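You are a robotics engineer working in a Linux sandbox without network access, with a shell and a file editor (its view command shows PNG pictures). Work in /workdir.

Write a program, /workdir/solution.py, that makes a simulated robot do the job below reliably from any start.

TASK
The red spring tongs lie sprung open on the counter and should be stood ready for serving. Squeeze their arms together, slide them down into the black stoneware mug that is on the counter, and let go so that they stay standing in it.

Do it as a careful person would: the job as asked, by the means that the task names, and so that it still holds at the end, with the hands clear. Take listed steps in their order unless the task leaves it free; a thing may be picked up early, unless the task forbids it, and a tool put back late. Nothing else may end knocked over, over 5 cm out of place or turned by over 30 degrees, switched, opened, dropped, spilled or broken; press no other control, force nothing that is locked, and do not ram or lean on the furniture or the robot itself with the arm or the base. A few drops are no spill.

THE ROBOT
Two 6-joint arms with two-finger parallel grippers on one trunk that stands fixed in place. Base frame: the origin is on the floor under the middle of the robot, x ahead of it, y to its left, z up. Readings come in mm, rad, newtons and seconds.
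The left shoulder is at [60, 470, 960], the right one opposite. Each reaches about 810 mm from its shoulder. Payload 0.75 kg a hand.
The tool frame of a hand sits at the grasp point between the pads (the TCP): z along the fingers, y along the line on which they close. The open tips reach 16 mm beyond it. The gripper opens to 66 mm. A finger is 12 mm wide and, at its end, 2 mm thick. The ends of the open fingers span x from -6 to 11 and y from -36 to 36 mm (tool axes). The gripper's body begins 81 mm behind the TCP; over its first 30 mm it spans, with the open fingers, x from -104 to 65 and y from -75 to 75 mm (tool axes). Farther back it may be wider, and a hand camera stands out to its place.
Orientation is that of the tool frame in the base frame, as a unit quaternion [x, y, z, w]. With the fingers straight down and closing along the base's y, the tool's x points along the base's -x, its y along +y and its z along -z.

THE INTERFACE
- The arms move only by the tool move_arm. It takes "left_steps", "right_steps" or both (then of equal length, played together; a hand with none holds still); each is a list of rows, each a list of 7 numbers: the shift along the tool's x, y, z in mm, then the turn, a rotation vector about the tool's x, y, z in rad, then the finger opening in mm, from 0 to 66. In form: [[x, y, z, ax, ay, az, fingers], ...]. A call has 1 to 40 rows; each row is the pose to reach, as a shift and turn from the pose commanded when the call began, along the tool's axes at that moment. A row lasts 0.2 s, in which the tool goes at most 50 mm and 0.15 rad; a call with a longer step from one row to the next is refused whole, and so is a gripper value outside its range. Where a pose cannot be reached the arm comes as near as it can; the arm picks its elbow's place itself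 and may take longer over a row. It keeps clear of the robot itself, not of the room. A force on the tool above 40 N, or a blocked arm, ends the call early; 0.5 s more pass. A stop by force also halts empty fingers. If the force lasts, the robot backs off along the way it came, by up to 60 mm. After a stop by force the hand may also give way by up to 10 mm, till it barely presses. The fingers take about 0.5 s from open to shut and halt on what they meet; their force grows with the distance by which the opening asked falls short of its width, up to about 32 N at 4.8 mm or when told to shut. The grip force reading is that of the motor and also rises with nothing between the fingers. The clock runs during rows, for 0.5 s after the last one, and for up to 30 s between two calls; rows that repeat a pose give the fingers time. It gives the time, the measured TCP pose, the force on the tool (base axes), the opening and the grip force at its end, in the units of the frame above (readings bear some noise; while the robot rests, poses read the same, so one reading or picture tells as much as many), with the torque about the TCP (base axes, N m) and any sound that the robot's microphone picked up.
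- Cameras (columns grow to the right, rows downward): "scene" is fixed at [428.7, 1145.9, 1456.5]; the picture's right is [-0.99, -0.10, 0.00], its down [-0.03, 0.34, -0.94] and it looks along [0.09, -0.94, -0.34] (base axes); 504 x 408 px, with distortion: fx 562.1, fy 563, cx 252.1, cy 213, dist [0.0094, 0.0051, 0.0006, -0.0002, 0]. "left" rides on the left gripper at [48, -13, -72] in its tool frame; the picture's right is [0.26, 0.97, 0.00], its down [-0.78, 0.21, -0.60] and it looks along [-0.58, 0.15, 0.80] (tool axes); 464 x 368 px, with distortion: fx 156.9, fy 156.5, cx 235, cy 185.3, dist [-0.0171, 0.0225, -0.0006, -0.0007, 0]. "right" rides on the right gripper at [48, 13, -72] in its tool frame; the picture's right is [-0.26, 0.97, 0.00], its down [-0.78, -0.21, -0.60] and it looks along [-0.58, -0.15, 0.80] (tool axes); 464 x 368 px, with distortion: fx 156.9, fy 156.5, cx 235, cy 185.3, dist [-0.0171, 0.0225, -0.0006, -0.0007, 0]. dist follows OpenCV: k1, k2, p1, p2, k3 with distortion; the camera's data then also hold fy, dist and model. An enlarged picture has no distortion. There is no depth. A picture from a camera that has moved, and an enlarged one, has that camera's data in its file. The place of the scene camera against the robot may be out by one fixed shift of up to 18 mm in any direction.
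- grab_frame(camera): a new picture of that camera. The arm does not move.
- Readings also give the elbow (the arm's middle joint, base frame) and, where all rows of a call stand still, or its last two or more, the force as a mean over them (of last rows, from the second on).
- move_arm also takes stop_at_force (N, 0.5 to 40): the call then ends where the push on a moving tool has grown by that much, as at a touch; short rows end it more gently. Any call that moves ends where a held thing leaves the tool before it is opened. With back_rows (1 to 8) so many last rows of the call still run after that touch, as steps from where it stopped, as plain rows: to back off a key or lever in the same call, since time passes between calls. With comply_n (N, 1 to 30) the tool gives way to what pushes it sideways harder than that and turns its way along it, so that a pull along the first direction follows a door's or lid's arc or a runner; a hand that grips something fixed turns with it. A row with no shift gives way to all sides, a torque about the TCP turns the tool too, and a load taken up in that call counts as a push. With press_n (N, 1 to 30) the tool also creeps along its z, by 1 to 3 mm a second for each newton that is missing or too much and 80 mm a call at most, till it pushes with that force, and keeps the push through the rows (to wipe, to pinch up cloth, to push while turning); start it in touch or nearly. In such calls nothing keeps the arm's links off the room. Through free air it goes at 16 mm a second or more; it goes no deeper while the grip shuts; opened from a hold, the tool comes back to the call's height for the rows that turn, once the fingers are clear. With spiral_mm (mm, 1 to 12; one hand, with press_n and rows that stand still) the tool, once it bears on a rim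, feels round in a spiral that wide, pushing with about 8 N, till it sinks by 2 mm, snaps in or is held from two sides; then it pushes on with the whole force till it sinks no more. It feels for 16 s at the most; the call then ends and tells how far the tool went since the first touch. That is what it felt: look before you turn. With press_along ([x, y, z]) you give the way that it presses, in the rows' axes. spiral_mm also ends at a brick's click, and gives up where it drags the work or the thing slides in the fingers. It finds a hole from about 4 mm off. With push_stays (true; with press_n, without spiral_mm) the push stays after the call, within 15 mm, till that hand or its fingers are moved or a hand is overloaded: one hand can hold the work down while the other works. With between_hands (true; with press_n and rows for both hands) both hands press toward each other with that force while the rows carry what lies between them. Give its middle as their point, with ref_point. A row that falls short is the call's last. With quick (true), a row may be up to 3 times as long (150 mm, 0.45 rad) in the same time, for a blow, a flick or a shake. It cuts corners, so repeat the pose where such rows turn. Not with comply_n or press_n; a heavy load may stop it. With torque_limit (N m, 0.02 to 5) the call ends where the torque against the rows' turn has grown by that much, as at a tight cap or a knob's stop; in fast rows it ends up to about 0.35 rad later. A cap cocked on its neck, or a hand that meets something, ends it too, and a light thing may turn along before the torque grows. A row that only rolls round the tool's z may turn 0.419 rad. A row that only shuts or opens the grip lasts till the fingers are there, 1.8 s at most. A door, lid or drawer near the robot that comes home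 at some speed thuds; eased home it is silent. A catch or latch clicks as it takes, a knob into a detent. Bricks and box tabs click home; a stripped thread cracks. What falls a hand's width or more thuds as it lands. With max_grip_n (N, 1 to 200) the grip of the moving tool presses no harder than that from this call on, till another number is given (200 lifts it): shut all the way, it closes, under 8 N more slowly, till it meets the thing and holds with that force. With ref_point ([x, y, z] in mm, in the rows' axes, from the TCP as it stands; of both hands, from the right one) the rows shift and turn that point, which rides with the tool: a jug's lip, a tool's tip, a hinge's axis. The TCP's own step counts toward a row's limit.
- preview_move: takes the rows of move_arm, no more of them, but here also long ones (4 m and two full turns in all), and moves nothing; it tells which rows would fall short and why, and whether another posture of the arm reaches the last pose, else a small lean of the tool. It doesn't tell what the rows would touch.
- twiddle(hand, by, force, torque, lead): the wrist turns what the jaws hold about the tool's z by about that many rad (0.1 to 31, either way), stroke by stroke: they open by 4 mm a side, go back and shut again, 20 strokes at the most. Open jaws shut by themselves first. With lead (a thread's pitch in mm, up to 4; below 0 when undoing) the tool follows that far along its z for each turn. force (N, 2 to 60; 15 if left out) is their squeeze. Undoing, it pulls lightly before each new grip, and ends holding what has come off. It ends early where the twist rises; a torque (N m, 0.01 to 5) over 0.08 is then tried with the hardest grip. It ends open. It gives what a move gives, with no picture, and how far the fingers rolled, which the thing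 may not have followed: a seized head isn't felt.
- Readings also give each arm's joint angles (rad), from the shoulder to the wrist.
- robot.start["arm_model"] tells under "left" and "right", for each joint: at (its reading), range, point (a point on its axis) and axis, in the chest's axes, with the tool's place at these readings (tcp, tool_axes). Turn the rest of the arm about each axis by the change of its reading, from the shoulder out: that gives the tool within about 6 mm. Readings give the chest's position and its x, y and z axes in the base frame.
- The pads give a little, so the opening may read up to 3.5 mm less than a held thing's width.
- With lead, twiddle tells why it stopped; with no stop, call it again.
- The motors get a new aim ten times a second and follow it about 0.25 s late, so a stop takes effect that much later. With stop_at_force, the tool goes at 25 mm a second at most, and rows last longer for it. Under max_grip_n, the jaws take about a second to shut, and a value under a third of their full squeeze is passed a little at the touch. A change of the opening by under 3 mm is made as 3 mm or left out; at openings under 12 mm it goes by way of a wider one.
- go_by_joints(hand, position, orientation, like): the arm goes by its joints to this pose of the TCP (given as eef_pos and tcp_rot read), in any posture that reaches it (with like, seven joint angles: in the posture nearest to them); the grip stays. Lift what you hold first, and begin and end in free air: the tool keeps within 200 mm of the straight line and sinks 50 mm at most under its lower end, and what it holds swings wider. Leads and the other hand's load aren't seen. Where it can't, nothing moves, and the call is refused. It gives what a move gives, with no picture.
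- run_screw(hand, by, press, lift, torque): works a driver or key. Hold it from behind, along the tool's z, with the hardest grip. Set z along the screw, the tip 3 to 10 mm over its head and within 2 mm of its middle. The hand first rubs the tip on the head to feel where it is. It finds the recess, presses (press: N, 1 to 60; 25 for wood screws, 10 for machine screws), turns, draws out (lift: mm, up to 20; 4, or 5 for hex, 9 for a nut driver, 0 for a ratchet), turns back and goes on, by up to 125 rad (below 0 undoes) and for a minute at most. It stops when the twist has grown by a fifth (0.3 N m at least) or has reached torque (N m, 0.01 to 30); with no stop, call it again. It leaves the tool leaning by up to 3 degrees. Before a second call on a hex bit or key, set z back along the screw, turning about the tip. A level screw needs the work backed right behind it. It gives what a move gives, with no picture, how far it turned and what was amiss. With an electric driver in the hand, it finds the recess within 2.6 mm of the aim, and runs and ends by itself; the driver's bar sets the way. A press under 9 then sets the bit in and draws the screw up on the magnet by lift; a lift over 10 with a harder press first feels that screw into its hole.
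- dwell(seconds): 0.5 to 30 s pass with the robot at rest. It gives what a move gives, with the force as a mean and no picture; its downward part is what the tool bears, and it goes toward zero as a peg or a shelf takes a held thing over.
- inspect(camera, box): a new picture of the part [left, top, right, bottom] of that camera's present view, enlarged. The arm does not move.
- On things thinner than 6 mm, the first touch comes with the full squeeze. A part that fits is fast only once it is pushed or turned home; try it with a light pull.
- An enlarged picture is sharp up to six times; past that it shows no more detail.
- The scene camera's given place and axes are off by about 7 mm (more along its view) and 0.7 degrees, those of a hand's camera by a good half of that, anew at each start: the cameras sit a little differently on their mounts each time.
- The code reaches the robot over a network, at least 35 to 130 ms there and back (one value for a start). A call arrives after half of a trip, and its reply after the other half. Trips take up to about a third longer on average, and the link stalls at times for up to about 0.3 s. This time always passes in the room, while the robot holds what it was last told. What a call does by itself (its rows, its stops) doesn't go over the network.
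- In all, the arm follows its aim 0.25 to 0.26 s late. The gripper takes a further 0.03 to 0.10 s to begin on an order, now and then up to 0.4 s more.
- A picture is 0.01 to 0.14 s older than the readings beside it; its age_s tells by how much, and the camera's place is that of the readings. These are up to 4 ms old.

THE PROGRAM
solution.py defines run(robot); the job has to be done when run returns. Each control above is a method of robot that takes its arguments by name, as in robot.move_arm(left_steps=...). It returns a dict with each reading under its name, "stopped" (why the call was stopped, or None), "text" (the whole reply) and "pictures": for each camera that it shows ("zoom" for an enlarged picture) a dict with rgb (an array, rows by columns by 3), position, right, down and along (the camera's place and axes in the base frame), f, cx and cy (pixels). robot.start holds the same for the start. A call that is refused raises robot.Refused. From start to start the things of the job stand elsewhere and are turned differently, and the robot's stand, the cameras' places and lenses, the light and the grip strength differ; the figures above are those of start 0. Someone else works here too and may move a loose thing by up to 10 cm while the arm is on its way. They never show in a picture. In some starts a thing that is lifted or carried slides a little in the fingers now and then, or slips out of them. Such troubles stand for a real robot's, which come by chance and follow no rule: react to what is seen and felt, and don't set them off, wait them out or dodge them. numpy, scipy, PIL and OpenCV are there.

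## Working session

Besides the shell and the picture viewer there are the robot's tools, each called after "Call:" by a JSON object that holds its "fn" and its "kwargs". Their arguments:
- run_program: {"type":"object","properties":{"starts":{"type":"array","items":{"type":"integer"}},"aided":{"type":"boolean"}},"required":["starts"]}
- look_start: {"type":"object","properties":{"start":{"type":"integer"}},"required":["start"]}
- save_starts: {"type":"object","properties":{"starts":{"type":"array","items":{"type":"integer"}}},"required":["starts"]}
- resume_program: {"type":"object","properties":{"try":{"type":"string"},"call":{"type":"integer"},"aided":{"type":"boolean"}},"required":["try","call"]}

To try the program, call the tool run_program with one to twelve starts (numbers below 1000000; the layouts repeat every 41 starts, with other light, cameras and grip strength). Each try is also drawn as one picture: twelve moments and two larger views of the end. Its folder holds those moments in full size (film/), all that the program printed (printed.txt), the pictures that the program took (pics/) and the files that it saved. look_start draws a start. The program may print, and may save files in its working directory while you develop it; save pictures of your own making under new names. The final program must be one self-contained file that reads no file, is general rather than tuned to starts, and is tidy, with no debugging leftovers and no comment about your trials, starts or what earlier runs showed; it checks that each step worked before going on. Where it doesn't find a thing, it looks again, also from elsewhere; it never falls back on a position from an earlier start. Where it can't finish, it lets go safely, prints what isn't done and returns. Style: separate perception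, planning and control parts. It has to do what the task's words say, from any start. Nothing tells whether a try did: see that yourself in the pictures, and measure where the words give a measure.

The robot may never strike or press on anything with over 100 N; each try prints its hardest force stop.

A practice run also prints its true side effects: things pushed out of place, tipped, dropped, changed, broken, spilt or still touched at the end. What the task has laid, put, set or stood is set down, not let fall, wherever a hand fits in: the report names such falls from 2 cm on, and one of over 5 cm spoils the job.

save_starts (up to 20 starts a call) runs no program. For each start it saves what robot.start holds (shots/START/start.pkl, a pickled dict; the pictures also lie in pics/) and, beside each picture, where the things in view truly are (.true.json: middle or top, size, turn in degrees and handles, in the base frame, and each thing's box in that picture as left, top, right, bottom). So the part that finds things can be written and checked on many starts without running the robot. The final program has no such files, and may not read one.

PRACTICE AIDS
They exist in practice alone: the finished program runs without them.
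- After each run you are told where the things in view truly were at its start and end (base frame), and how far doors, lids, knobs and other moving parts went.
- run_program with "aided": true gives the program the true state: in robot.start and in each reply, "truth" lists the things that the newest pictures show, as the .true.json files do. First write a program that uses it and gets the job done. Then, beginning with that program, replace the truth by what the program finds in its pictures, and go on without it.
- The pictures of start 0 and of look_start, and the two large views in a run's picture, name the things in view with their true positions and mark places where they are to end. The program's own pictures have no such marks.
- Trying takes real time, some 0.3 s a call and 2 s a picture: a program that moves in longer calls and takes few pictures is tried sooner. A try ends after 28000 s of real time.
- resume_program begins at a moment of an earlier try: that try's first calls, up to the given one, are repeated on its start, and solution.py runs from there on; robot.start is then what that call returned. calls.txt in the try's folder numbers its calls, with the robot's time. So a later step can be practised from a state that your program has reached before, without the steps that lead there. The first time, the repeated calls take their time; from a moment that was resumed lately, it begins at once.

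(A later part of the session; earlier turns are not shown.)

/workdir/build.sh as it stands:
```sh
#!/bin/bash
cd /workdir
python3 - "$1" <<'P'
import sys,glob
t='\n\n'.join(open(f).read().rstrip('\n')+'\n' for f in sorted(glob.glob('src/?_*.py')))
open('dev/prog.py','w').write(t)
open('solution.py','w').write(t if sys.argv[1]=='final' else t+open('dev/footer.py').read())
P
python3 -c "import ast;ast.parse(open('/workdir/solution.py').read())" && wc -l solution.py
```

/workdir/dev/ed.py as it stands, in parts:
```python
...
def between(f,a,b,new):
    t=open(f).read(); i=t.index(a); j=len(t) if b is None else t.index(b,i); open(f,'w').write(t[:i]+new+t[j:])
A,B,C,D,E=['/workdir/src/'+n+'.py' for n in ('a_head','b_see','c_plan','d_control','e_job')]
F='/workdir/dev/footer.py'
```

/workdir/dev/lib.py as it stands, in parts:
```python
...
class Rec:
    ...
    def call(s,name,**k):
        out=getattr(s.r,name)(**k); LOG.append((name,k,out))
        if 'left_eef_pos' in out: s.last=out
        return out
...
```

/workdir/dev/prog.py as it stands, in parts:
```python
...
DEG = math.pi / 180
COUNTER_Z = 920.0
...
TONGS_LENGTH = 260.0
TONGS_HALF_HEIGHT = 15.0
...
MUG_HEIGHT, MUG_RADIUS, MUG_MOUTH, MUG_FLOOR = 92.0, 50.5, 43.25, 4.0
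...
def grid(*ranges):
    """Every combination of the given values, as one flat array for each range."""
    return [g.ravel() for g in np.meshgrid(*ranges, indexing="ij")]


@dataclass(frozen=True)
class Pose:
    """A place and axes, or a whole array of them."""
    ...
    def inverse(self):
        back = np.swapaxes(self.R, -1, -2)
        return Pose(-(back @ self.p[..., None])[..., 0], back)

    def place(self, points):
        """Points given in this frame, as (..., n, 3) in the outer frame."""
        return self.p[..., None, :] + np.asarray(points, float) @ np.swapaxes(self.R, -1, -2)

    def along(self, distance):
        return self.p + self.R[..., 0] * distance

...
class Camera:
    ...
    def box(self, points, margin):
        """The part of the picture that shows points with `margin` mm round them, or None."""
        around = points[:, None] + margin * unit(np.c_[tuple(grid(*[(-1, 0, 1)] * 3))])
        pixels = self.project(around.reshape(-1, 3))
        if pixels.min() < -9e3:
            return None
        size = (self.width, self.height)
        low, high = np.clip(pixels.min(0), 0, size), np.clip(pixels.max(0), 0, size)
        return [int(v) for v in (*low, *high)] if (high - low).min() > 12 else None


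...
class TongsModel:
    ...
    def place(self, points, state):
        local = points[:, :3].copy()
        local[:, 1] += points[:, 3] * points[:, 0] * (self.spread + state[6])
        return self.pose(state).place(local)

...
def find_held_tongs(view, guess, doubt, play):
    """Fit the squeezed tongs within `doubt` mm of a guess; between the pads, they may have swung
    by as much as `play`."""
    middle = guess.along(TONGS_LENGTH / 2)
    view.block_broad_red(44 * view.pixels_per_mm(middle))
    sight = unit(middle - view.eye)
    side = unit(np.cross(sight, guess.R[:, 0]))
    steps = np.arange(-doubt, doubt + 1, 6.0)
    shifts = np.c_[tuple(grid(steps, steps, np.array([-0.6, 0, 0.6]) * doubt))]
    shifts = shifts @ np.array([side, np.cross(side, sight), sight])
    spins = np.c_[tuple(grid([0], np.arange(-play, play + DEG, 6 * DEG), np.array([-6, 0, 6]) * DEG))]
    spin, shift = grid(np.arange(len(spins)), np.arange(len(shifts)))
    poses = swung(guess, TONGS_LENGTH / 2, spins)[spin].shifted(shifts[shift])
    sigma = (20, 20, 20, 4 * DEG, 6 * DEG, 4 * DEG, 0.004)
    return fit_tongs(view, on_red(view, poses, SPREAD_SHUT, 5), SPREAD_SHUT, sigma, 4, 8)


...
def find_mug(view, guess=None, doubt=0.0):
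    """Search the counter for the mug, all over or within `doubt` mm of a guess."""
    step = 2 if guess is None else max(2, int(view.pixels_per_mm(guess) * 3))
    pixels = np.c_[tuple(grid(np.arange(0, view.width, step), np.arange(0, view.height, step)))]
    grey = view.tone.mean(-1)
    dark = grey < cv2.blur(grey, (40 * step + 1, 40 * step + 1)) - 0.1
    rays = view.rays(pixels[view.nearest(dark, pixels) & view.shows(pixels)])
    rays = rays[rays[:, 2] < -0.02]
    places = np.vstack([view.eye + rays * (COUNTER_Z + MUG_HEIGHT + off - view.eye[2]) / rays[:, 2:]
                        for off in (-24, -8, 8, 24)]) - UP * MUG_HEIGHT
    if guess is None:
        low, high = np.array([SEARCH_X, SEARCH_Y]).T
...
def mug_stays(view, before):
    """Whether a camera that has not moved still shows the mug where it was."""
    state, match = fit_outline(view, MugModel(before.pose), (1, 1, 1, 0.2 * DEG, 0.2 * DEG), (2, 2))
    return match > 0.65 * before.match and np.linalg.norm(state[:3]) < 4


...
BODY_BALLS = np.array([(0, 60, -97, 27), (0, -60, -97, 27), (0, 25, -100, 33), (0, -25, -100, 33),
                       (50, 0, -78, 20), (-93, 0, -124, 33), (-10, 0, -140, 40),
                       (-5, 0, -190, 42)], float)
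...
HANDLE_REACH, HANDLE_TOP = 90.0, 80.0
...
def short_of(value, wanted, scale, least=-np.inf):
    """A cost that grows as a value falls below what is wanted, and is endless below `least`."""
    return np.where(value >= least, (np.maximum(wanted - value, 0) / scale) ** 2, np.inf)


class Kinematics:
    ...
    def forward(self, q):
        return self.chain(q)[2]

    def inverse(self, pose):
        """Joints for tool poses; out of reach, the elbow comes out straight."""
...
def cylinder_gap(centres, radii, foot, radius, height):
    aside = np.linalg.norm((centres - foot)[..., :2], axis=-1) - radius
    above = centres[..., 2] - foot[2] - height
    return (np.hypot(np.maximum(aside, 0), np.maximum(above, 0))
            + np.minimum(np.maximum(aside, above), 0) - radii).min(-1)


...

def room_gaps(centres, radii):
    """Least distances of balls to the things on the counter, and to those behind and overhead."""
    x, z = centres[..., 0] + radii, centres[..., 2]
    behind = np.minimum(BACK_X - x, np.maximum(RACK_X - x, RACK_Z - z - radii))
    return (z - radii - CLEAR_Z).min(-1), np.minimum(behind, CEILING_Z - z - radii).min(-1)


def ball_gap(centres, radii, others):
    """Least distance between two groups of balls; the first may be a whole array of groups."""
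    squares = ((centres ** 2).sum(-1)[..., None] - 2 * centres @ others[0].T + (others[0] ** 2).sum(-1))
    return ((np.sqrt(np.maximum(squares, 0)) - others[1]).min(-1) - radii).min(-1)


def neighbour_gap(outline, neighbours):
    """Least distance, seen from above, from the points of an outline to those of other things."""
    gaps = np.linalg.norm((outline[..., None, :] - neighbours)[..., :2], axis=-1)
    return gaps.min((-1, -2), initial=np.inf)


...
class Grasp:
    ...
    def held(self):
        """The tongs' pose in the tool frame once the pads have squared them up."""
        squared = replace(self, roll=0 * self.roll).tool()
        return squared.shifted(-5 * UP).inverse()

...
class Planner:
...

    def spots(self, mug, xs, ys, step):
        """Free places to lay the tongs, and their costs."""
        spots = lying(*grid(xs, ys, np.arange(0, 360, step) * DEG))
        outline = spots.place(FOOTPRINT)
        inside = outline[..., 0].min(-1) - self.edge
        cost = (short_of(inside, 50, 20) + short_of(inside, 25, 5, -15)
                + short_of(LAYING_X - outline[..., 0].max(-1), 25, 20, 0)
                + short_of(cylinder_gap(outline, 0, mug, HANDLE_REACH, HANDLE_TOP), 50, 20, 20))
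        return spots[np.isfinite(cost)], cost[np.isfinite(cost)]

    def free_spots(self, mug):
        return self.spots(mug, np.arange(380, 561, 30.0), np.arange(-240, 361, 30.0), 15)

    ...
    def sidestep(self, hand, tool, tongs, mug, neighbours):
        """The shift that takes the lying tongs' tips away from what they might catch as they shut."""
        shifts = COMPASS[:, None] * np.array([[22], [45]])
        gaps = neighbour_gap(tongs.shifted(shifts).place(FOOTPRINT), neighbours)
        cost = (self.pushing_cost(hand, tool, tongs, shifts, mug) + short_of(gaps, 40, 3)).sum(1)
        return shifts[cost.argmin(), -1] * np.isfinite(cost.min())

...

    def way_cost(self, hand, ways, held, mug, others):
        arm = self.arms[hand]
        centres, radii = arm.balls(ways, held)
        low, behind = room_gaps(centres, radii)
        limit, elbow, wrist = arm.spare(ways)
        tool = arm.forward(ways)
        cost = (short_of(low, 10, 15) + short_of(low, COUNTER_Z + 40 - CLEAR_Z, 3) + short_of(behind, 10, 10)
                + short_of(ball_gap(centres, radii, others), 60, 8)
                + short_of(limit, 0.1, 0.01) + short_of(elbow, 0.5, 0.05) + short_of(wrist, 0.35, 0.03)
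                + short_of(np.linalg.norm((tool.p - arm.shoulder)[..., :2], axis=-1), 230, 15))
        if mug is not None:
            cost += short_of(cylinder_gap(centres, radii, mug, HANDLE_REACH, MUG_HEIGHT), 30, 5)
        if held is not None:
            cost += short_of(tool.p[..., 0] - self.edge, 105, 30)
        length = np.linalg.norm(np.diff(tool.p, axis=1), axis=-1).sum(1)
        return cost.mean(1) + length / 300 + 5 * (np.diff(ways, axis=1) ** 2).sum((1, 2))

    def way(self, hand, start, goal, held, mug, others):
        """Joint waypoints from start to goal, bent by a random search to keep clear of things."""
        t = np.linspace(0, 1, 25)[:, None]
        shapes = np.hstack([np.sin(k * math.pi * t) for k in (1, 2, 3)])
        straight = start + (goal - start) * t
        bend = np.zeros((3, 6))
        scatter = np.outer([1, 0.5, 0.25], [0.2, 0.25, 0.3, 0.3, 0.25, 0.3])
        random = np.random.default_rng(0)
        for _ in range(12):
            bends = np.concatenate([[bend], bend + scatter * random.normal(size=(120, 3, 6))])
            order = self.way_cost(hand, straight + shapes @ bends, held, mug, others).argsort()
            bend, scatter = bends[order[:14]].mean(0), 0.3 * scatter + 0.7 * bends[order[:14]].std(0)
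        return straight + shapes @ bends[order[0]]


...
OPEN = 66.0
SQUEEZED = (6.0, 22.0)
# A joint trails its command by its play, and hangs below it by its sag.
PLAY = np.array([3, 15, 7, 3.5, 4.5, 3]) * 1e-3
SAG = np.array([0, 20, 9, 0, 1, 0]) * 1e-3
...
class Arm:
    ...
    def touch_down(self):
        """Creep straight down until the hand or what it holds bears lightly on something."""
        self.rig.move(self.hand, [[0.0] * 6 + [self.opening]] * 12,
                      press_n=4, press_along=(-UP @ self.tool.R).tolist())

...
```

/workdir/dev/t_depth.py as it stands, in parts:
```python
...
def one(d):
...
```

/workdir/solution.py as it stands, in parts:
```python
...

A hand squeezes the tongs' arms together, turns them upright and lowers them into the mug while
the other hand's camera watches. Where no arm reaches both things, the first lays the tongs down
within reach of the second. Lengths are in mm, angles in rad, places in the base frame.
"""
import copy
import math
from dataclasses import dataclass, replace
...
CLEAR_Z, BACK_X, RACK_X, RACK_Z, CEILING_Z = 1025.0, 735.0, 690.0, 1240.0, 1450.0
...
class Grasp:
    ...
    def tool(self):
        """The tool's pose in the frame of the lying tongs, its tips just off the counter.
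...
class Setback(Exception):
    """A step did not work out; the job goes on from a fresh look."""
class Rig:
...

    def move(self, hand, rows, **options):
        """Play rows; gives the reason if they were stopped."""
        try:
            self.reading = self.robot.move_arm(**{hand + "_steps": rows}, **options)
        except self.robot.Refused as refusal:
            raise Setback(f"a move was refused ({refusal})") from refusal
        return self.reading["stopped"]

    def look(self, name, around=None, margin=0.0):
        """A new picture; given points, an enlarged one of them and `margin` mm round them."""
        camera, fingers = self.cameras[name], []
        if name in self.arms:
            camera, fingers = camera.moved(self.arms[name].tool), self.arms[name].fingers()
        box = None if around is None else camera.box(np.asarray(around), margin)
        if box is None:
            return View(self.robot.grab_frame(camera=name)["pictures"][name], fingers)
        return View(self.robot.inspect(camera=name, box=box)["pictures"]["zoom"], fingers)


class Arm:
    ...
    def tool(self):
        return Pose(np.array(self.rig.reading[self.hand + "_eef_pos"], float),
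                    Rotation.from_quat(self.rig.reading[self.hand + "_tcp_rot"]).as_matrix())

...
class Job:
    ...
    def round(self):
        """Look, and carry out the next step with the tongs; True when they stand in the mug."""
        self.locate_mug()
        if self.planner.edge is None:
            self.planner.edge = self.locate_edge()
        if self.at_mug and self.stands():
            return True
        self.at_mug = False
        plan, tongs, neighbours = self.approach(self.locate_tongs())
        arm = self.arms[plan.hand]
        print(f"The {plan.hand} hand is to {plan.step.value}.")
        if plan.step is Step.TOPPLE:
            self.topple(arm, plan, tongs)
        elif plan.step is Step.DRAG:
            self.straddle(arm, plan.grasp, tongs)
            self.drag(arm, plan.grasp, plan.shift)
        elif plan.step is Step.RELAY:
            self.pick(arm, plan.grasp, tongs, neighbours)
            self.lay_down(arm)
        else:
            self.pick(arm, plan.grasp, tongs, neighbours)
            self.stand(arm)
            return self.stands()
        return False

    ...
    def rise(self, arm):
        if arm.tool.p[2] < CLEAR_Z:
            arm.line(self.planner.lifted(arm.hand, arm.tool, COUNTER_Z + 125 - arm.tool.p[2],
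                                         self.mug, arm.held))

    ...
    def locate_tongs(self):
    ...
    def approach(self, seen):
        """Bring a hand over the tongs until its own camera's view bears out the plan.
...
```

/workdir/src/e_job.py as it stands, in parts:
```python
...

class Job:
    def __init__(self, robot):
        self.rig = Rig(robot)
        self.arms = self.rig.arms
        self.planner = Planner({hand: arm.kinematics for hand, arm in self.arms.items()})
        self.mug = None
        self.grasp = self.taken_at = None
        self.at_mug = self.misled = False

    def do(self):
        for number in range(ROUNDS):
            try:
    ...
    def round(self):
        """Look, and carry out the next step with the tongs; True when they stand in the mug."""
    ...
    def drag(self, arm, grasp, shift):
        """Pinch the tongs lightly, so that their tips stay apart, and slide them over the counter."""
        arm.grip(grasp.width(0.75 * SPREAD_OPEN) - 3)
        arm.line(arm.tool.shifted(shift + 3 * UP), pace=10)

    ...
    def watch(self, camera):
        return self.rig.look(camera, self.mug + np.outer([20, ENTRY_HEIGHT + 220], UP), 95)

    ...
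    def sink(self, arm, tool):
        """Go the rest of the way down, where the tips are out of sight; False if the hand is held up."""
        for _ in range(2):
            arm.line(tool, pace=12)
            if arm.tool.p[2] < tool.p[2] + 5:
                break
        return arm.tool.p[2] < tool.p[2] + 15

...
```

```bash
cd /workdir; python3 - <<'P'
import sys; sys.path.insert(0,'/workdir/dev'); from ed import *
between(D,'    def move(self, hand, rows','    def look(self','''    def call(self, control, **arguments):
        try:
            return getattr(self.robot, control)(**arguments)
        except self.robot.Refused as refusal:
            raise Setback(f"{control} was refused ({refusal})") from refusal

    def move(self, hand, rows, **options):
        """Play rows; gives the reason if they were stopped."""
        self.reading = self.call("move_arm", **{hand + "_steps": rows}, **options)
        return self.reading["stopped"]

''')
sub(D,'self.robot.grab_frame(camera=name)','self.call("grab_frame", camera=name)')
sub(D,'self.robot.inspect(camera=name, box=box)','self.call("inspect", camera=name, box=box)')
sub(E,'''        self.at_mug = False
        plan, tongs, neighbours = self.approach(self.locate_tongs())
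''','''        seen = self.locate_tongs()
        self.at_mug = False
        plan, tongs, neighbours = self.approach(seen)
''')
sub(E,"        if arm.tool.p[2] < CLEAR_Z:\n","        if self.mug is not None and arm.tool.p[2] < CLEAR_Z:\n")
between(A,'A hand squeezes','"""\nimport copy','''A hand squeezes the tongs' arms together, turns them upright and lowers them into the mug while
the other hand's camera watches. Tongs that lie badly are first dragged nearer or rolled flat, and
where no arm reaches both things, the first lays the tongs down within reach of the second.
Lengths are in mm, angles in rad, places in the base frame.
''')
P
./build.sh final; awk 'length>100 {print FILENAME": "FNR": "length}' src/*.py | wc -l; awk 'length>104 {print FILENAME": "FNR": "length": "$0}' src/*.py; python3 -m pyflakes solution.py 2>&1 | head; python3 - <<'P'
import ast,re
t=open('/workdir/solution.py').read(); tr=ast.parse(t); names=set()
for n in ast.walk(tr):
    if isinstance(n,(ast.FunctionDef,ast.ClassDef)): names.add(n.name)
    if isinstance(n,ast.Name) and isinstance(n.ctx,ast.Store): names.add(n.id)
    if isinstance(n,ast.Attribute) and isinstance(n.ctx,ast.Store): names.add(n.attr)
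    if isinstance(n,ast.alias): names.add(n.asname or n.name)
print([n for n in names if len(re.findall(r'\b'+n+r'\b',t))<2])
P
```

```text
1759 solution.py
28
src/b_see.py: 87: 105:         depth = cv2.distanceTransform(cv2.morphologyEx(self.red, cv2.MORPH_CLOSE, small), cv2.DIST_L2, 3)
src/c_plan.py: 243: 105:                 + short_of((body[..., 2] - BODY_BALLS[:, 3]).min(-1), COUNTER_Z + 40, 15, COUNTER_Z + 15)
src/c_plan.py: 408: 105:                 + 6 * np.abs(far / distance - 1) + short_of(low, 30, 15, 0) + short_of(behind, 30, 15, 0)
src/c_plan.py: 412: 106:             cost += short_of(np.linalg.norm(np.cross(sight[..., 2], direction), axis=1), 0.65, 0.08, 0.25)
src/c_plan.py: 433: 109:         cost = (short_of(low, 10, 15) + short_of(low, COUNTER_Z + 40 - CLEAR_Z, 3) + short_of(behind, 10, 10)
src/e_job.py: 128: 105:         """Look until two views from different places agree on the mug, or one bears out where it was."""
src/e_job.py: 239: 105:             self.drag(arm, grasp, self.planner.sidestep(arm.hand, arm.tool, tongs, self.mug, neighbours))
src/e_job.py: 402: 105:                 return self.sink(arm, bottom @ arm.held.inverse()) and mug_stays(self.watch(camera), mug)
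src/e_job.py: 406: 105:         """Go the rest of the way down, where the tips are out of sight; False if the hand is held up."""
python3.13: No module named pyflakes
['run', '__matmul__']
```

```bash
cd /workdir; awk 'length>100 {print FILENAME": "FNR": "$0}' src/*.py | cut -c5-
```

```text
b_see.py: 77:             cv2.fillConvexPoly(self.clear, cv2.convexHull(pixels.astype(np.int32)), int(not blocked))
b_see.py: 85:         """Leave out red things more than `width` pixels across: the tongs don't show against them."""
b_see.py: 87:         depth = cv2.distanceTransform(cv2.morphologyEx(self.red, cv2.MORPH_CLOSE, small), cv2.DIST_L2, 3)
b_see.py: 362:     around = grid(np.arange(-80, TONGS_LENGTH + 81, 4), np.arange(-108, 109, 4), [-TONGS_HALF_HEIGHT])
b_see.py: 402:     spins = np.c_[tuple(grid([0], np.arange(-play, play + DEG, 6 * DEG), np.array([-6, 0, 6]) * DEG))]
c_plan.py: 14:                        + [(x, 0, side * z, 12) for x, z in ((5, 50), (240, 60)) for side in (-1, 1)])
c_plan.py: 110:     return (short_of(cylinder_gap(centres, radii, mug, MUG_RADIUS, MUG_HEIGHT), wanted, wanted / 2, 4)
c_plan.py: 123:     squares = ((centres ** 2).sum(-1)[..., None] - 2 * centres @ others[0].T + (others[0] ** 2).sum(-1))
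c_plan.py: 243:                 + short_of((body[..., 2] - BODY_BALLS[:, 3]).min(-1), COUNTER_Z + 40, 15, COUNTER_Z + 15)
c_plan.py: 270:         spots, cost = self.spots(mug, np.r_[380:460:10.0, 460:561:20], np.arange(-180, 181, 20.0), 15)
c_plan.py: 356:         """The shift that takes the lying tongs' tips away from what they might catch as they shut."""
c_plan.py: 396:         bearing, dip, far = grid(np.arange(-180, 180, 6) * DEG, slope + np.arange(-12, 25, 12) * DEG,
c_plan.py: 408:                 + 6 * np.abs(far / distance - 1) + short_of(low, 30, 15, 0) + short_of(behind, 30, 15, 0)
c_plan.py: 412:             cost += short_of(np.linalg.norm(np.cross(sight[..., 2], direction), axis=1), 0.65, 0.08, 0.25)
c_plan.py: 433:         cost = (short_of(low, 10, 15) + short_of(low, COUNTER_Z + 40 - CLEAR_Z, 3) + short_of(behind, 10, 10)
c_plan.py: 435:                 + short_of(limit, 0.1, 0.01) + short_of(elbow, 0.5, 0.05) + short_of(wrist, 0.35, 0.03)
c_plan.py: 455:             bend, scatter = bends[order[:14]].mean(0), 0.3 * scatter + 0.7 * bends[order[:14]].std(0)
d_control.py: 116:             if not self.rig.move(self.hand, [[0.0] * 6 + [o] for o in openings.clip(0, OPEN).tolist()]):
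d_control.py: 138:         poses = self.kinematics.forward(np.stack([np.interp(marks, rows, c) for c in commands.T], 1))
e_job.py: 128:         """Look until two views from different places agree on the mug, or one bears out where it was."""
e_job.py: 177:         plan = self.planner.plan(seen, self.mug, {hand: arm.joints for hand, arm in self.arms.items()})
e_job.py: 224:         """Pinch the tongs lightly, so that their tips stay apart, and slide them over the counter."""
e_job.py: 236:         """Squeeze both arms of the tongs together, away from anything they might catch, and lift."""
e_job.py: 239:             self.drag(arm, grasp, self.planner.sidestep(arm.hand, arm.tool, tongs, self.mug, neighbours))
e_job.py: 247:         """Where the other hand can take the tongs, or else any free spot, or else where they lay."""
e_job.py: 342:         """Cameras on the room over the mug: the watcher's from side after side, then the fixed one."""
e_job.py: 402:                 return self.sink(arm, bottom @ arm.held.inverse()) and mug_stays(self.watch(camera), mug)
e_job.py: 406:         """Go the rest of the way down, where the tips are out of sight; False if the hand is held up."""
```

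```bash
cd /workdir; python3 - <<'P'
import sys; sys.path.insert(0,'/workdir/dev'); from ed import *
sub(B,'''            cv2.fillConvexPoly(self.clear, cv2.convexHull(pixels.astype(np.int32)), int(not blocked))
''','''            hull = cv2.convexHull(pixels.astype(np.int32))
            cv2.fillConvexPoly(self.clear, hull, int(not blocked))
''')
sub(B,'''        """Leave out red things more than `width` pixels across: the tongs don't show against them."""
        small = np.ones((5, 5), np.uint8)
        depth = cv2.distanceTransform(cv2.morphologyEx(self.red, cv2.MORPH_CLOSE, small), cv2.DIST_L2, 3)
        cores = (depth > width / 2).astype(np.uint8)
''','''        """Leave out red things over `width` pixels across: the tongs don't show against them."""
        solid = cv2.morphologyEx(self.red, cv2.MORPH_CLOSE, np.ones((5, 5), np.uint8))
        cores = (cv2.distanceTransform(solid, cv2.DIST_L2, 3) > width / 2).astype(np.uint8)
''')
sub(A,'''@dataclass(frozen=True)
class Pose:''','''def lattice(*ranges):
    """Every combination of the given values, one in each row."""
    return np.stack(grid(*ranges), -1)


@dataclass(frozen=True)
class Pose:''')
sub(B,"np.c_[tuple(grid(*[(-1, 0, 1)] * 3))]","lattice(*[(-1, 0, 1)] * 3)")
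sub(B,'''    around = grid(np.arange(-80, TONGS_LENGTH + 81, 4), np.arange(-108, 109, 4), [-TONGS_HALF_HEIGHT])
    points = tongs.place(np.c_[tuple(around)])
''','''    points = tongs.place(lattice(np.arange(-80, TONGS_LENGTH + 81, 4), np.arange(-108, 109, 4),
                                 [-TONGS_HALF_HEIGHT]))
''')
sub(B,"np.c_[tuple(grid(steps, steps, np.array([-0.6, 0, 0.6]) * doubt))]","lattice(steps, steps, np.array([-0.6, 0, 0.6]) * doubt)")
sub(B,"np.c_[tuple(grid([0], np.arange(-play, play + DEG, 6 * DEG), np.array([-6, 0, 6]) * DEG))]","lattice([0], np.arange(-play, play + DEG, 6 * DEG), np.array([-6, 0, 6]) * DEG)")
sub(B,"np.c_[tuple(grid(np.arange(0, view.width, step), np.arange(0, view.height, step)))]","lattice(np.arange(0, view.width, step), np.arange(0, view.height, step))")
sub(C,'''                       + [(x, 0, side * z, 12) for x, z in ((5, 50), (240, 60)) for side in (-1, 1)])''',
'''                       + [(5, 0, -50, 12), (5, 0, 50, 12), (240, 0, -60, 12), (240, 0, 60, 12)])''')
between(C,'''    return (short_of(cylinder_gap(centres, radii, mug, MUG_RADIUS''','def room_gaps','''    body = cylinder_gap(centres, radii, mug, MUG_RADIUS, MUG_HEIGHT)
    handle = cylinder_gap(centres, radii, mug, HANDLE_REACH, HANDLE_TOP)
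    return short_of(body, wanted, wanted / 2, 4) + short_of(handle, wanted / 2, 12)


''')
between(C,'''    squares = ((centres ** 2)''','def neighbour_gap','''    places, sizes = others
    squares = (centres ** 2).sum(-1)[..., None] - 2 * centres @ places.T + (places ** 2).sum(-1)
    return ((np.sqrt(np.maximum(squares, 0)) - sizes).min(-1) - radii).min(-1)


''')
sub(C,"short_of((body[..., 2] - BODY_BALLS[:, 3]).min(-1), COUNTER_Z + 40, 15, COUNTER_Z + 15)","short_of((body[..., 2] - BODY_BALLS[:, 3]).min(-1) - COUNTER_Z, 40, 15, 15)")
sub(C,'''        spots, cost = self.spots(mug, np.r_[380:460:10.0, 460:561:20], np.arange(-180, 181, 20.0), 15)
''','''        spots, cost = self.spots(mug, np.r_[380:460:10, 460:561:20], np.arange(-180, 181, 20.0))
''')
sub(C,"    def spots(self, mug, xs, ys, step):","    def spots(self, mug, xs, ys):")
sub(C,"np.arange(0, 360, step) * DEG","np.arange(0, 360, 15) * DEG")
sub(C,"np.arange(-240, 361, 30.0), 15)","np.arange(-240, 361, 30.0))")
sub(C,'''"""The shift that takes the lying tongs' tips away from what they might catch as they shut."""''','''"""The shift that takes the lying tongs away from what their tips might catch."""''')
sub(C,'''        bearing, dip, far = grid(np.arange(-180, 180, 6) * DEG, slope + np.arange(-12, 25, 12) * DEG,
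''','''        bearing, dip, far = grid(np.arange(-180, 180, 6) * DEG,
                                 slope + np.arange(-12, 25, 12) * DEG,
''')
sub(C,'''                + 6 * np.abs(far / distance - 1) + short_of(low, 30, 15, 0) + short_of(behind, 30, 15, 0)
''','''                + 6 * np.abs(far / distance - 1)
                + short_of(low, 30, 15, 0) + short_of(behind, 30, 15, 0)
''')
sub(C,'''            cost += short_of(np.linalg.norm(np.cross(sight[..., 2], direction), axis=1), 0.65, 0.08, 0.25)
''','''            across = np.linalg.norm(np.cross(sight[..., 2], direction), axis=1)
            cost += short_of(across, 0.65, 0.08, 0.25)
''')
between(C,'''        cost = (short_of(low, 10, 15) + short_of(low, COUNTER_Z + 40''','''                + short_of(np.linalg.norm((tool.p - arm.shoulder)''','''        cost = (short_of(low, 10, 15) + short_of(low, COUNTER_Z + 40 - CLEAR_Z, 3)
                + short_of(behind, 10, 10) + short_of(ball_gap(centres, radii, others), 60, 8)
                + short_of(limit, 0.1, 0.01) + short_of(elbow, 0.5, 0.05)
                + short_of(wrist, 0.35, 0.03)
''')
sub(C,'''            bend, scatter = bends[order[:14]].mean(0), 0.3 * scatter + 0.7 * bends[order[:14]].std(0)
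''','''            best = bends[order[:14]]
            bend, scatter = best.mean(0), 0.3 * scatter + 0.7 * best.std(0)
''')
sub(C,"        return straight + shapes @ bends[order[0]]","        return straight + shapes @ best[0]")
sub(C,'''    def way_cost(self, hand, ways, held, mug, others):
''','''    def way_cost(self, hand, ways, held, mug, others):
        """Cost of ways through joints: near things, near the arm's limits, long or jerky."""
''')
sub(D,'''            if not self.rig.move(self.hand, [[0.0] * 6 + [o] for o in openings.clip(0, OPEN).tolist()]):
''','''            if not self.rig.move(self.hand, [STILL + [o] for o in openings.clip(0, OPEN).tolist()]):
''')
sub(D,"[[0.0] * 6 + [self.opening]] * 12","[STILL + [self.opening]] * 12")
sub(D,"SQUEEZED = (6.0, 22.0)\n","SQUEEZED = (6.0, 22.0)\nSTILL = [0.0] * 6\n")
sub(D,"poses = self.kinematics.forward(np.stack([np.interp(marks, rows, c) for c in commands.T], 1))","poses = self.kinematics.forward(np.array([np.interp(marks, rows, c) for c in commands.T]).T)")
sub(E,'"""Look until two views from different places agree on the mug, or one bears out where it was."""','"""Look until two viewpoints agree on the mug, or one bears out where it was."""')
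sub(E,'''        plan = self.planner.plan(seen, self.mug, {hand: arm.joints for hand, arm in self.arms.items()})
''','''        joints = {hand: arm.joints for hand, arm in self.arms.items()}
        plan = self.planner.plan(seen, self.mug, joints)
''')
sub(E,'"""Pinch the tongs lightly, so that their tips stay apart, and slide them over the counter."""','"""Pinch the tongs so lightly that their tips stay apart, and slide them along."""')
sub(E,'"""Squeeze both arms of the tongs together, away from anything they might catch, and lift."""','"""Squeeze the tongs\' arms together, away from anything they might catch, and lift."""')
sub(E,'''            self.drag(arm, grasp, self.planner.sidestep(arm.hand, arm.tool, tongs, self.mug, neighbours))
''','''            aside = self.planner.sidestep(arm.hand, arm.tool, tongs, self.mug, neighbours)
            self.drag(arm, grasp, aside)
''')
sub(E,'"""Where the other hand can take the tongs, or else any free spot, or else where they lay."""','"""Where the other hand can take the tongs, else any free spot, else where they lay."""')
sub(E,'''"""Cameras on the room over the mug: the watcher's from side after side, then the fixed one."""''','''"""Cameras on the room over the mug: the watcher's from side after side, then the scene."""''')
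sub(E,'''                return self.sink(arm, bottom @ arm.held.inverse()) and mug_stays(self.watch(camera), mug)
''','''                return (self.sink(arm, bottom @ arm.held.inverse())
                        and mug_stays(self.watch(camera), mug))
''')
sub(E,'"""Go the rest of the way down, where the tips are out of sight; False if the hand is held up."""','"""Go the rest of the way down, the tips out of sight; False if the hand is held up."""')
sub(E,'''class Job:
    def __init__''','''class Job:
    """Ties perception, planning and control together, round by round."""

    def __init__''')
sub(E,'''        self.grasp = self.taken_at = None
        self.at_mug = self.misled = False
''','''        self.grasp = self.taken_at = None
        self.at_mug = False  # The tongs are held over the mug, or were let go in it.
        self.misled = False  # The last sighting was no use, so the next is to come from elsewhere.
''')
P
./build.sh dev;  awk 'length>100 {print FILENAME": "FNR": "$0}' src/*.py; sed -n 1,110p src/e_job.py
```

```text
1848 solution.py
# ======================================================================================
# The job
# ======================================================================================

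ROUNDS = 14
SURVEY = ((520, 170), (520, -120), (520, 380), (520, -330), (700, 50))
# How far the held tongs may be off (shift, swing between the pads, tilt across them): when they
# come to the mug, and after one step down.
UNSEEN = np.array([30, 30, 15, 20 * DEG, 5 * DEG])
FOLLOWED = np.array([4, 4, 4, 2 * DEG, 1.5 * DEG])
MISFIT, CLUTTER = 25.0, 0.2
# Tongs that lie nearer than CROWDED to another thing are first slid aside.
CROWDED = 25.0
DESCENT = (ENTRY_HEIGHT, MUG_HEIGHT + 14, MUG_HEIGHT - 24)


class Unfinished(Exception):
    """The job cannot be done."""


def ends_of(tongs):
    return tongs.place([(-20, 0, 0), (TONGS_LENGTH, 0, 0)])


class Job:
    """Ties perception, planning and control together, round by round."""

    def __init__(self, robot):
        self.rig = Rig(robot)
        self.arms = self.rig.arms
        self.planner = Planner({hand: arm.kinematics for hand, arm in self.arms.items()})
        self.mug = None
        self.grasp = self.taken_at = None
        self.at_mug = False  # The tongs are held over the mug, or were let go in it.
        self.misled = False  # The last sighting was no use, so the next is to come from elsewhere.

    def do(self):
        for number in range(ROUNDS):
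            try:
                if number > 0:
                    self.clear_hands()
                if self.round():
                    return
            except Setback as setback:
                print(f"Starting over: {setback}.")
        raise Unfinished("no attempt succeeded")

    def round(self):
        """Look, and carry out the next step with the tongs; True when they stand in the mug."""
        self.locate_mug()
        if self.planner.edge is None:
            self.planner.edge = self.locate_edge()
        if self.at_mug and self.stands():
            return True
        seen = self.locate_tongs()
        self.at_mug = False
        plan, tongs, neighbours = self.approach(seen)
        arm = self.arms[plan.hand]
        print(f"The {plan.hand} hand is to {plan.step.value}.")
        if plan.step is Step.TOPPLE:
            self.topple(arm, plan, tongs)
        elif plan.step is Step.DRAG:
            self.straddle(arm, plan.grasp, tongs)
            self.drag(arm, plan.grasp, plan.shift)
        elif plan.step is Step.RELAY:
            self.pick(arm, plan.grasp, tongs, neighbours)
            self.lay_down(arm)
        else:
            self.pick(arm, plan.grasp, tongs, neighbours)
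            self.stand(arm)
            return self.stands()
        return False

    # ---- Getting about

    def other(self, arm):
        return self.arms[other_hand(arm.hand)]

    def obstacles(self, arm):
        groups = [self.other(arm).balls(), ([self.rig.cameras["scene"].eye], [30.0])]
        if self.at_mug and arm.held is None and self.other(arm).held is None:
            groups.append(standing_room(self.mug))
        return joined(*groups)

    def travel(self, arm, joints):
        if np.abs(joints - arm.joints).max() > 0.05:
            arm.follow(self.planner.way(arm.hand, arm.joints, joints, arm.held, self.mug,
                                        self.obstacles(arm)))

    def travel_over(self, arm, tool):
        """Travel to well above a tool pose at the counter."""
        above = self.planner.lifted(arm.hand, backed_off(tool, HOVER), 75, self.mug, arm.held)
        self.travel(arm, arm.kinematics.inverse(above))

    def rise(self, arm):
        if self.mug is not None and arm.tool.p[2] < CLEAR_Z:
            arm.line(self.planner.lifted(arm.hand, arm.tool, COUNTER_Z + 125 - arm.tool.p[2],
                                         self.mug, arm.held))

    def park(self, arm):
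        self.travel(arm, self.planner.parking(arm.hand, self.rig.cameras["scene"].eye))

    def aim(self, arm, targets, distance, slope, bearings=None, unlike=()):
        """Turn a hand's camera on the targets; False if the arm has no place to do so from."""
        if bearings is None:
            towards = targets[0] - arm.kinematics.shoulder
            bearings = np.array([math.atan2(towards[1], towards[0])])
        joints = self.planner.viewpoint(arm.hand, targets, distance, slope, bearings,
                                        self.obstacles(arm), unlike)
        if joints is not None:
```

Call:
{"fn": "run_program", "kwargs": {"starts": [91,123,124,125,126,127,129,130,131,132,133,136], "aided": true}}

```text
start 91: the program ran to its end; ended at 112 s after 60 calls; force stops 0; side effects: none; picture: runs/030_start91/film.png
truly, at the start (base frame, mm): tongs middle [446.0, -89.0, 935.0], turned 92.0 degrees; fat mug top [547.0, -255.0, 924.0], turned 3.0 degrees; stoneware mug middle [564.0, -254.0, 966.0], turned 3.0 degrees; left front burner knob middle [430.0, -775.0, 935.0], turned to 0.0 degrees (shut 0.0, open 240.0)
truly, at the end (base frame, mm): tongs middle [498.0, -241.0, 1059.0], turned -31.0 degrees; fat mug top [547.0, -255.0, 924.0], turned 3.0 degrees; stoneware mug middle [564.0, -254.0, 966.0], turned 3.0 degrees; left front burner knob middle [430.0, -775.0, 935.0], turned to 0.0 degrees (shut 0.0, open 240.0)
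truly, parts that move: left front burner knob turns from 0 (shut) to 240 (open) degrees: 0 at the start, 0 to 0 on the way, 0 at the end; left back burner knob turns from 0 (shut) to 240 (open) degrees: 0 at the start, 0 to 0 on the way, 0 at the end; top cutlery drawer slides from 0 (shut) to 420 (open) mm: 0 at the start, 0 to 0 on the way, 0 at the end
The right hand is to stand the tongs in the mug.
Starting over: the tongs moved away from under the hand.
The right hand is to stand the tongs in the mug.
Done: the tongs stand in the mug.

start 123: the program ran to its end; ended at 131 s after 66 calls; force stops 0; side effects: none; picture: runs/030_start123/film.png
truly, at the start (base frame, mm): tongs middle [602.0, 196.0, 935.0], turned -63.0 degrees; fat mug top [729.0, -130.0, 924.0], turned -85.0 degrees
truly, at the end (base frame, mm): tongs middle [687.0, -155.0, 1053.0], turned 21.0 degrees; fat mug top [729.0, -130.0, 924.0], turned -85.0 degrees; left front burner knob middle [480.0, -725.0, 935.0], turned to 0.0 degrees (shut 0.0, open 240.0); right front burner knob middle [480.0, -835.0, 935.0], turned to 0.0 degrees (shut 0.0, open 240.0)
truly, parts that move: top cutlery drawer slides from 0 (shut) to 420 (open) mm: 0 at the start, 0 to 0 on the way, 0 at the end; left front burner knob turns from 0 (shut) to 240 (open) degrees: 0 at the start, 0 to 0 on the way, 0 at the end; coffee drawer slides from 0 (shut) to 420 (open) mm: 0 at the start, 0 to 0 on the way, 0 at the end; right front burner knob turns from 0 (shut) to 240 (open) degrees: 0 at the start, 0 to 0 on the way, 0 at the end
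The left hand is to lay them down for the other hand.
The right hand is to stand the tongs in the mug.
Done: the tongs stand in the mug.

start 124: the program ran to its end; ended at 94 s after 49 calls; force stops 0; side effects: none; picture: runs/030_start124/film.png
truly, at the start (base frame, mm): tongs middle [534.0, 267.0, 935.0], turned -54.0 degrees; fat mug top [410.0, 0.0, 924.0], turned -154.0 degrees; stoneware mug middle [395.0, -8.0, 966.0], turned -154.0 degrees
truly, at the end (base frame, mm): tongs middle [401.0, -4.0, 1060.0], turned 52.0 degrees; fat mug top [410.0, 0.0, 924.0], turned -154.0 degrees; left front burner knob middle [430.0, -725.0, 935.0], turned to 0.0 degrees (shut 0.0, open 240.0); left back burner knob middle [540.0, -725.0, 935.0], turned to 0.0 degrees (shut 0.0, open 240.0)
truly, parts that move: left front burner knob turns from 0 (shut) to 240 (open) degrees: 0 at the start, 0 to 0 on the way, 0 at the end; left back burner knob turns from 0 (shut) to 240 (open) degrees: 0 at the start, 0 to 0 on the way, 0 at the end; top cutlery drawer slides from 0 (shut) to 420 (open) mm: 0 at the start, 0 to 0 on the way, 0 at the end; coffee drawer slides from 0 (shut) to 420 (open) mm: 0 at the start, 0 to 0 on the way, 0 at the end
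The left hand is to stand the tongs in the mug.
Starting over: the tongs moved away from under the hand.
The left hand is to stand the tongs in the mug.
Done: the tongs stand in the mug.

start 125: the program ran to its end; ended at 72 s after 40 calls; force stops 0; side effects: none; picture: runs/030_start125/film.png
truly, at the start (base frame, mm): tongs middle [615.0, 273.0, 935.0], turned -123.0 degrees; stoneware mug middle [550.0, -92.0, 966.0], turned -79.0 degrees
truly, at the end (base frame, mm): tongs middle [521.0, -31.0, 1051.0], turned -69.0 degrees; fat mug top [547.0, -75.0, 924.0], turned -79.0 degrees; left front burner knob middle [480.0, -675.0, 935.0], turned to 0.0 degrees (shut 0.0, open 240.0); left back burner knob middle [590.0, -675.0, 935.0], turned to 0.0 degrees (shut 0.0, open 240.0); right front burner knob middle [480.0, -785.0, 935.0], turned to 0.0 degrees (shut 0.0, open 240.0)
truly, parts that move: left front burner knob turns from 0 (shut) to 240 (open) degrees: 0 at the start, 0 to 0 on the way, 0 at the end; right front burner knob turns from 0 (shut) to 240 (open) degrees: 0 at the start, 0 to 0 on the way, 0 at the end; top cutlery drawer slides from 0 (shut) to 420 (open) mm: 0 at the start, 0 to 0 on the way, 0 at the end; coffee drawer slides from 0 (shut) to 420 (open) mm: 0 at the start, 0 to 0 on the way, 0 at the end; left back burner knob turns from 0 (shut) to 240 (open) degrees: 0 at the start, 0 to 0 on the way, 0 at the end
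The left hand is to stand the tongs in the mug.
Done: the tongs stand in the mug.

start 126: the program ran to its end; ended at 2063 s after 956 calls; force stops 0; side effects: none; picture: runs/030_start126/film.png
truly, at the start (base frame, mm): tongs middle [505.0, -68.0, 935.0], turned 16.0 degrees; stoneware mug middle [482.0, -277.0, 966.0], turned -142.0 degrees
truly, at the end (base frame, mm): tongs middle [520.0, -309.0, 1052.0], turned 131.0 degrees; left front burner knob middle [430.0, -775.0, 935.0], turned to 0.0 degrees (shut 0.0, open 240.0); right front burner knob middle [430.0, -885.0, 935.0], turned to 0.0 degrees (shut 0.0, open 240.0); left back burner knob middle [540.0, -775.0, 935.0], turned to 0.0 degrees (shut 0.0, open 240.0)
truly, parts that move: top cutlery drawer slides from 0 (shut) to 420 (open) mm: 0 at the start, 0 to 0 on the way, 0 at the end; left front burner knob turns from 0 (shut) to 240 (open) degrees: 0 at the start, 0 to 0 on the way, 0 at the end; right front burner knob turns from 0 (shut) to 240 (open) degrees: 0 at the start, 0 to 0 on the way, 0 at the end; left back burner knob turns from 0 (shut) to 240 (open) degrees: 0 at the start, 0 to 0 on the way, 0 at the end
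The right hand is to stand the tongs in the mug.
Starting over: the tongs moved away from under the hand.
The right hand is to stand the tongs in the mug.
Starting over: the tips could not be brought into the mug.
The right hand is to stand the tongs in the mug.
Starting over: the tips could not be brought into the mug.
The right hand is to stand the tongs in the mug.
Starting over: the tips could not be brought into the mug.
The right hand is to stand the tongs in the mug.
Starting over: the tips could not be brought into the mug.
The right hand is to stand the tongs in the mug.
Starting over: the tips could not be brought into the mug.
The right hand is to stand the tongs in the mug.
Starting over: the tips could not be brought into the mug.
The right hand is to stand the tongs in the mug.
Starting over: the tips could not be brought into the mug.
The right hand is to stand the tongs in the mug.
Starting over: the tips could not be brought into the mug.
The right hand is to stand the tongs in the mug.
Done: the tongs stand in the mug.

start 127: the program ran to its end; ended at 85 s after 45 calls; force stops 0; side effects: none; picture: runs/030_start127/film.png
truly, at the start (base frame, mm): tongs middle [607.0, 283.0, 935.0], turned -26.0 degrees; fat mug top [508.0, 5.0, 924.0], turned -98.0 degrees; left front burner knob middle [430.0, -675.0, 935.0], turned to 0.0 degrees (shut 0.0, open 240.0); left back burner knob middle [540.0, -675.0, 935.0], turned to 0.0 degrees (shut 0.0, open 240.0); right front burner knob middle [430.0, -785.0, 935.0], turned to 0.0 degrees (shut 0.0, open 240.0)
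truly, at the end (base frame, mm): tongs middle [503.0, -7.0, 1059.0], turned 67.0 degrees; fat mug top [508.0, 5.0, 924.0], turned -98.0 degrees; left front burner knob middle [430.0, -675.0, 935.0], turned to 0.0 degrees (shut 0.0, open 240.0); left back burner knob middle [540.0, -675.0, 935.0], turned to 0.0 degrees (shut 0.0, open 240.0); right front burner knob middle [430.0, -785.0, 935.0], turned to 0.0 degrees (shut 0.0, open 240.0)
truly, parts that move: left front burner knob turns from 0 (shut) to 240 (open) degrees: 0 at the start, 0 to 0 on the way, 0 at the end; left back burner knob turns from 0 (shut) to 240 (open) degrees: 0 at the start, 0 to 0 on the way, 0 at the end; right front burner knob turns from 0 (shut) to 240 (open) degrees: 0 at the start, 0 to 0 on the way, 0 at the end; top cutlery drawer slides from 0 (shut) to 420 (open) mm: 0 at the start, 0 to 0 on the way, 0 at the end
The left hand is to stand the tongs in the mug.
Done: the tongs stand in the mug.

start 129: the program ran to its end; ended at 83 s after 41 calls; force stops 0; side effects: none; picture: runs/030_start129/film.png
truly, at the start (base frame, mm): tongs middle [544.0, 277.0, 935.0], turned -84.0 degrees; stoneware mug middle [505.0, -55.0, 966.0], turned 142.0 degrees
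truly, at the end (base frame, mm): tongs middle [471.0, -59.0, 1055.0], turned -16.0 degrees; fat mug top [518.0, -65.0, 924.0], turned 142.0 degrees; left front burner knob middle [430.0, -725.0, 935.0], turned to 0.0 degrees (shut 0.0, open 240.0)
truly, parts that move: left front burner knob turns from 0 (shut) to 240 (open) degrees: 0 at the start, 0 to 0 on the way, 0 at the end; coffee drawer slides from 0 (shut) to 420 (open) mm: 0 at the start, 0 to 0 on the way, 0 at the end; left back burner knob turns from 0 (shut) to 240 (open) degrees: 0 at the start, 0 to 0 on the way, 0 at the end; top cutlery drawer slides from 0 (shut) to 420 (open) mm: 0 at the start, 0 to 0 on the way, 0 at the end
The left hand is to stand the tongs in the mug.
Done: the tongs stand in the mug.

start 130: the program ran to its end; ended at 138 s after 68 calls; force stops 0; side effects: none; picture: runs/030_start130/film.png
truly, at the start (base frame, mm): tongs middle [472.0, 177.0, 935.0], turned 177.0 degrees; stoneware mug middle [502.0, -135.0, 966.0], turned 98.0 degrees; coffee drawer middle [536.0, 603.0, 747.0], slid to 0.0 (shut 0.0, open 420.0)
truly, at the end (base frame, mm): tongs middle [505.0, -146.0, 1064.0], turned -95.0 degrees; fat mug top [504.0, -152.0, 924.0], turned 98.0 degrees; left front burner knob middle [430.0, -725.0, 935.0], turned to 0.0 degrees (shut 0.0, open 240.0); left back burner knob middle [540.0, -725.0, 935.0], turned to 0.0 degrees (shut 0.0, open 240.0); stoneware mug middle [502.0, -135.0, 966.0], turned 98.0 degrees
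truly, parts that move: coffee drawer slides from 0 (shut) to 420 (open) mm: 0 at the start, 0 to 0 on the way, 0 at the end; left front burner knob turns from 0 (shut) to 240 (open) degrees: 0 at the start, 0 to 0 on the way, 0 at the end; top cutlery drawer slides from 0 (shut) to 420 (open) mm: 0 at the start, 0 to 0 on the way, 0 at the end; left back burner knob turns from 0 (shut) to 240 (open) degrees: 0 at the start, 0 to 0 on the way, 0 at the end
The left hand is to lay them down for the other hand.
The right hand is to stand the tongs in the mug.
Done: the tongs stand in the mug.

start 131: the program ran to its end; ended at 80 s after 44 calls; force stops 0; side effects: none; picture: runs/030_start131/film.png
truly, at the start (base frame, mm): tongs middle [358.0, 119.0, 935.0], turned 82.0 degrees; fat mug top [575.0, -216.0, 924.0], turned -78.0 degrees; stoneware mug middle [578.0, -233.0, 966.0], turned -78.0 degrees
truly, at the end (base frame, mm): tongs middle [573.0, -223.0, 1066.0], turned -37.0 degrees; fat mug top [575.0, -216.0, 924.0], turned -78.0 degrees; stoneware mug middle [578.0, -233.0, 966.0], turned -78.0 degrees; large cup button middle [724.0, 553.0, 1203.0], slid to -0.0 (shut 0.0, open 4.0); pod drawer middle [744.0, 493.0, 1194.0], slid to 0.0 (shut 0.0, open 85.0)
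truly, parts that move: large cup button slides from 0 (shut) to 4 (open) mm: -0 at the start, -0 to -0 on the way, -0 at the end; top cutlery drawer slides from 0 (shut) to 420 (open) mm: 0 at the start, 0 to 0 on the way, 0 at the end; coffee drawer slides from 0 (shut) to 420 (open) mm: 0 at the start, 0 to 0 on the way, 0 at the end; pod drawer slides from 0 (shut) to 85 (open) mm: 0 at the start, 0 to 0 on the way, 0 at the end
The right hand is to stand the tongs in the mug.
Done: the tongs stand in the mug.

start 132: the program ran to its end; ended at 146 s after 79 calls; force stops 0; side effects: none; picture: runs/030_start132/film.png
truly, at the start (base frame, mm): tongs middle [446.0, -89.0, 935.0], turned 92.0 degrees; fat mug top [547.0, -255.0, 924.0], turned 3.0 degrees; stoneware mug middle [564.0, -254.0, 966.0], turned 3.0 degrees; coffee drawer middle [536.0, 552.0, 747.0], slid to 0.0 (shut 0.0, open 420.0)
truly, at the end (base frame, mm): tongs middle [523.0, -298.0, 1062.0], turned 44.0 degrees; fat mug top [547.0, -255.0, 924.0], turned 3.0 degrees; stoneware mug middle [564.0, -254.0, 966.0], turned 3.0 degrees; left front burner knob middle [430.0, -775.0, 935.0], turned to 0.0 degrees (shut 0.0, open 240.0)
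truly, parts that move: coffee drawer slides from 0 (shut) to 420 (open) mm: 0 at the start, 0 to 0 on the way, 0 at the end; left front burner knob turns from 0 (shut) to 240 (open) degrees: 0 at the start, 0 to 0 on the way, 0 at the end; pod drawer slides from 0 (shut) to 85 (open) mm: 0 at the start, 0 to 0 on the way, 0 at the end; top cutlery drawer slides from 0 (shut) to 420 (open) mm: 0 at the start, 0 to 0 on the way, 0 at the end
The right hand is to stand the tongs in the mug.
Starting over: the tongs moved away from under the hand.
The right hand is to stand the tongs in the mug.
Done: the tongs stand in the mug.

start 133: the program ran to its end; ended at 130 s after 64 calls; force stops 0; side effects: none; picture: runs/030_start133/film.png
truly, at the start (base frame, mm): tongs middle [567.0, 176.0, 935.0], turned 150.0 degrees; stoneware mug middle [622.0, -104.0, 966.0], turned 93.0 degrees; pod drawer middle [744.0, 643.0, 1194.0], slid to 0.0 (shut 0.0, open 85.0); coffee drawer middle [536.0, 552.0, 747.0], slid to 0.0 (shut 0.0, open 420.0)
truly, at the end (base frame, mm): tongs middle [582.0, -124.0, 1058.0], turned -10.0 degrees; left front burner knob middle [430.0, -775.0, 935.0], turned to 0.0 degrees (shut 0.0, open 240.0)
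truly, parts that move: pod drawer slides from 0 (shut) to 85 (open) mm: 0 at the start, 0 to 0 on the way, 0 at the end; coffee drawer slides from 0 (shut) to 420 (open) mm: 0 at the start, 0 to 0 on the way, 0 at the end; left front burner knob turns from 0 (shut) to 240 (open) degrees: 0 at the start, 0 to 0 on the way, 0 at the end; top cutlery drawer slides from 0 (shut) to 420 (open) mm: 0 at the start, 0 to 0 on the way, 0 at the end
The left hand is to lay them down for the other hand.
The right hand is to stand the tongs in the mug.
Done: the tongs stand in the mug.

start 136: the program ran to its end; ended at 80 s after 43 calls; force stops 0; side effects: none; picture: runs/030_start136/film.png
truly, at the start (base frame, mm): tongs middle [447.0, 99.0, 935.0], turned 40.0 degrees; stoneware mug middle [426.0, -156.0, 966.0], turned -75.0 degrees
truly, at the end (base frame, mm): tongs middle [421.0, -150.0, 1059.0], turned 81.0 degrees; fat mug top [422.0, -140.0, 924.0], turned -75.0 degrees; left front burner knob middle [430.0, -725.0, 935.0], turned to 0.0 degrees (shut 0.0, open 240.0); stoneware mug middle [426.0, -156.0, 966.0], turned -75.0 degrees; left back burner knob middle [540.0, -725.0, 935.0], turned to 0.0 degrees (shut 0.0, open 240.0)
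truly, parts that move: top cutlery drawer slides from 0 (shut) to 420 (open) mm: 0 at the start, 0 to 0 on the way, 0 at the end; left front burner knob turns from 0 (shut) to 240 (open) degrees: 0 at the start, 0 to 0 on the way, 0 at the end; left back burner knob turns from 0 (shut) to 240 (open) degrees: 0 at the start, 0 to 0 on the way, 0 at the end
The right hand is to stand the tongs in the mug.
Done: the tongs stand in the mug.
```

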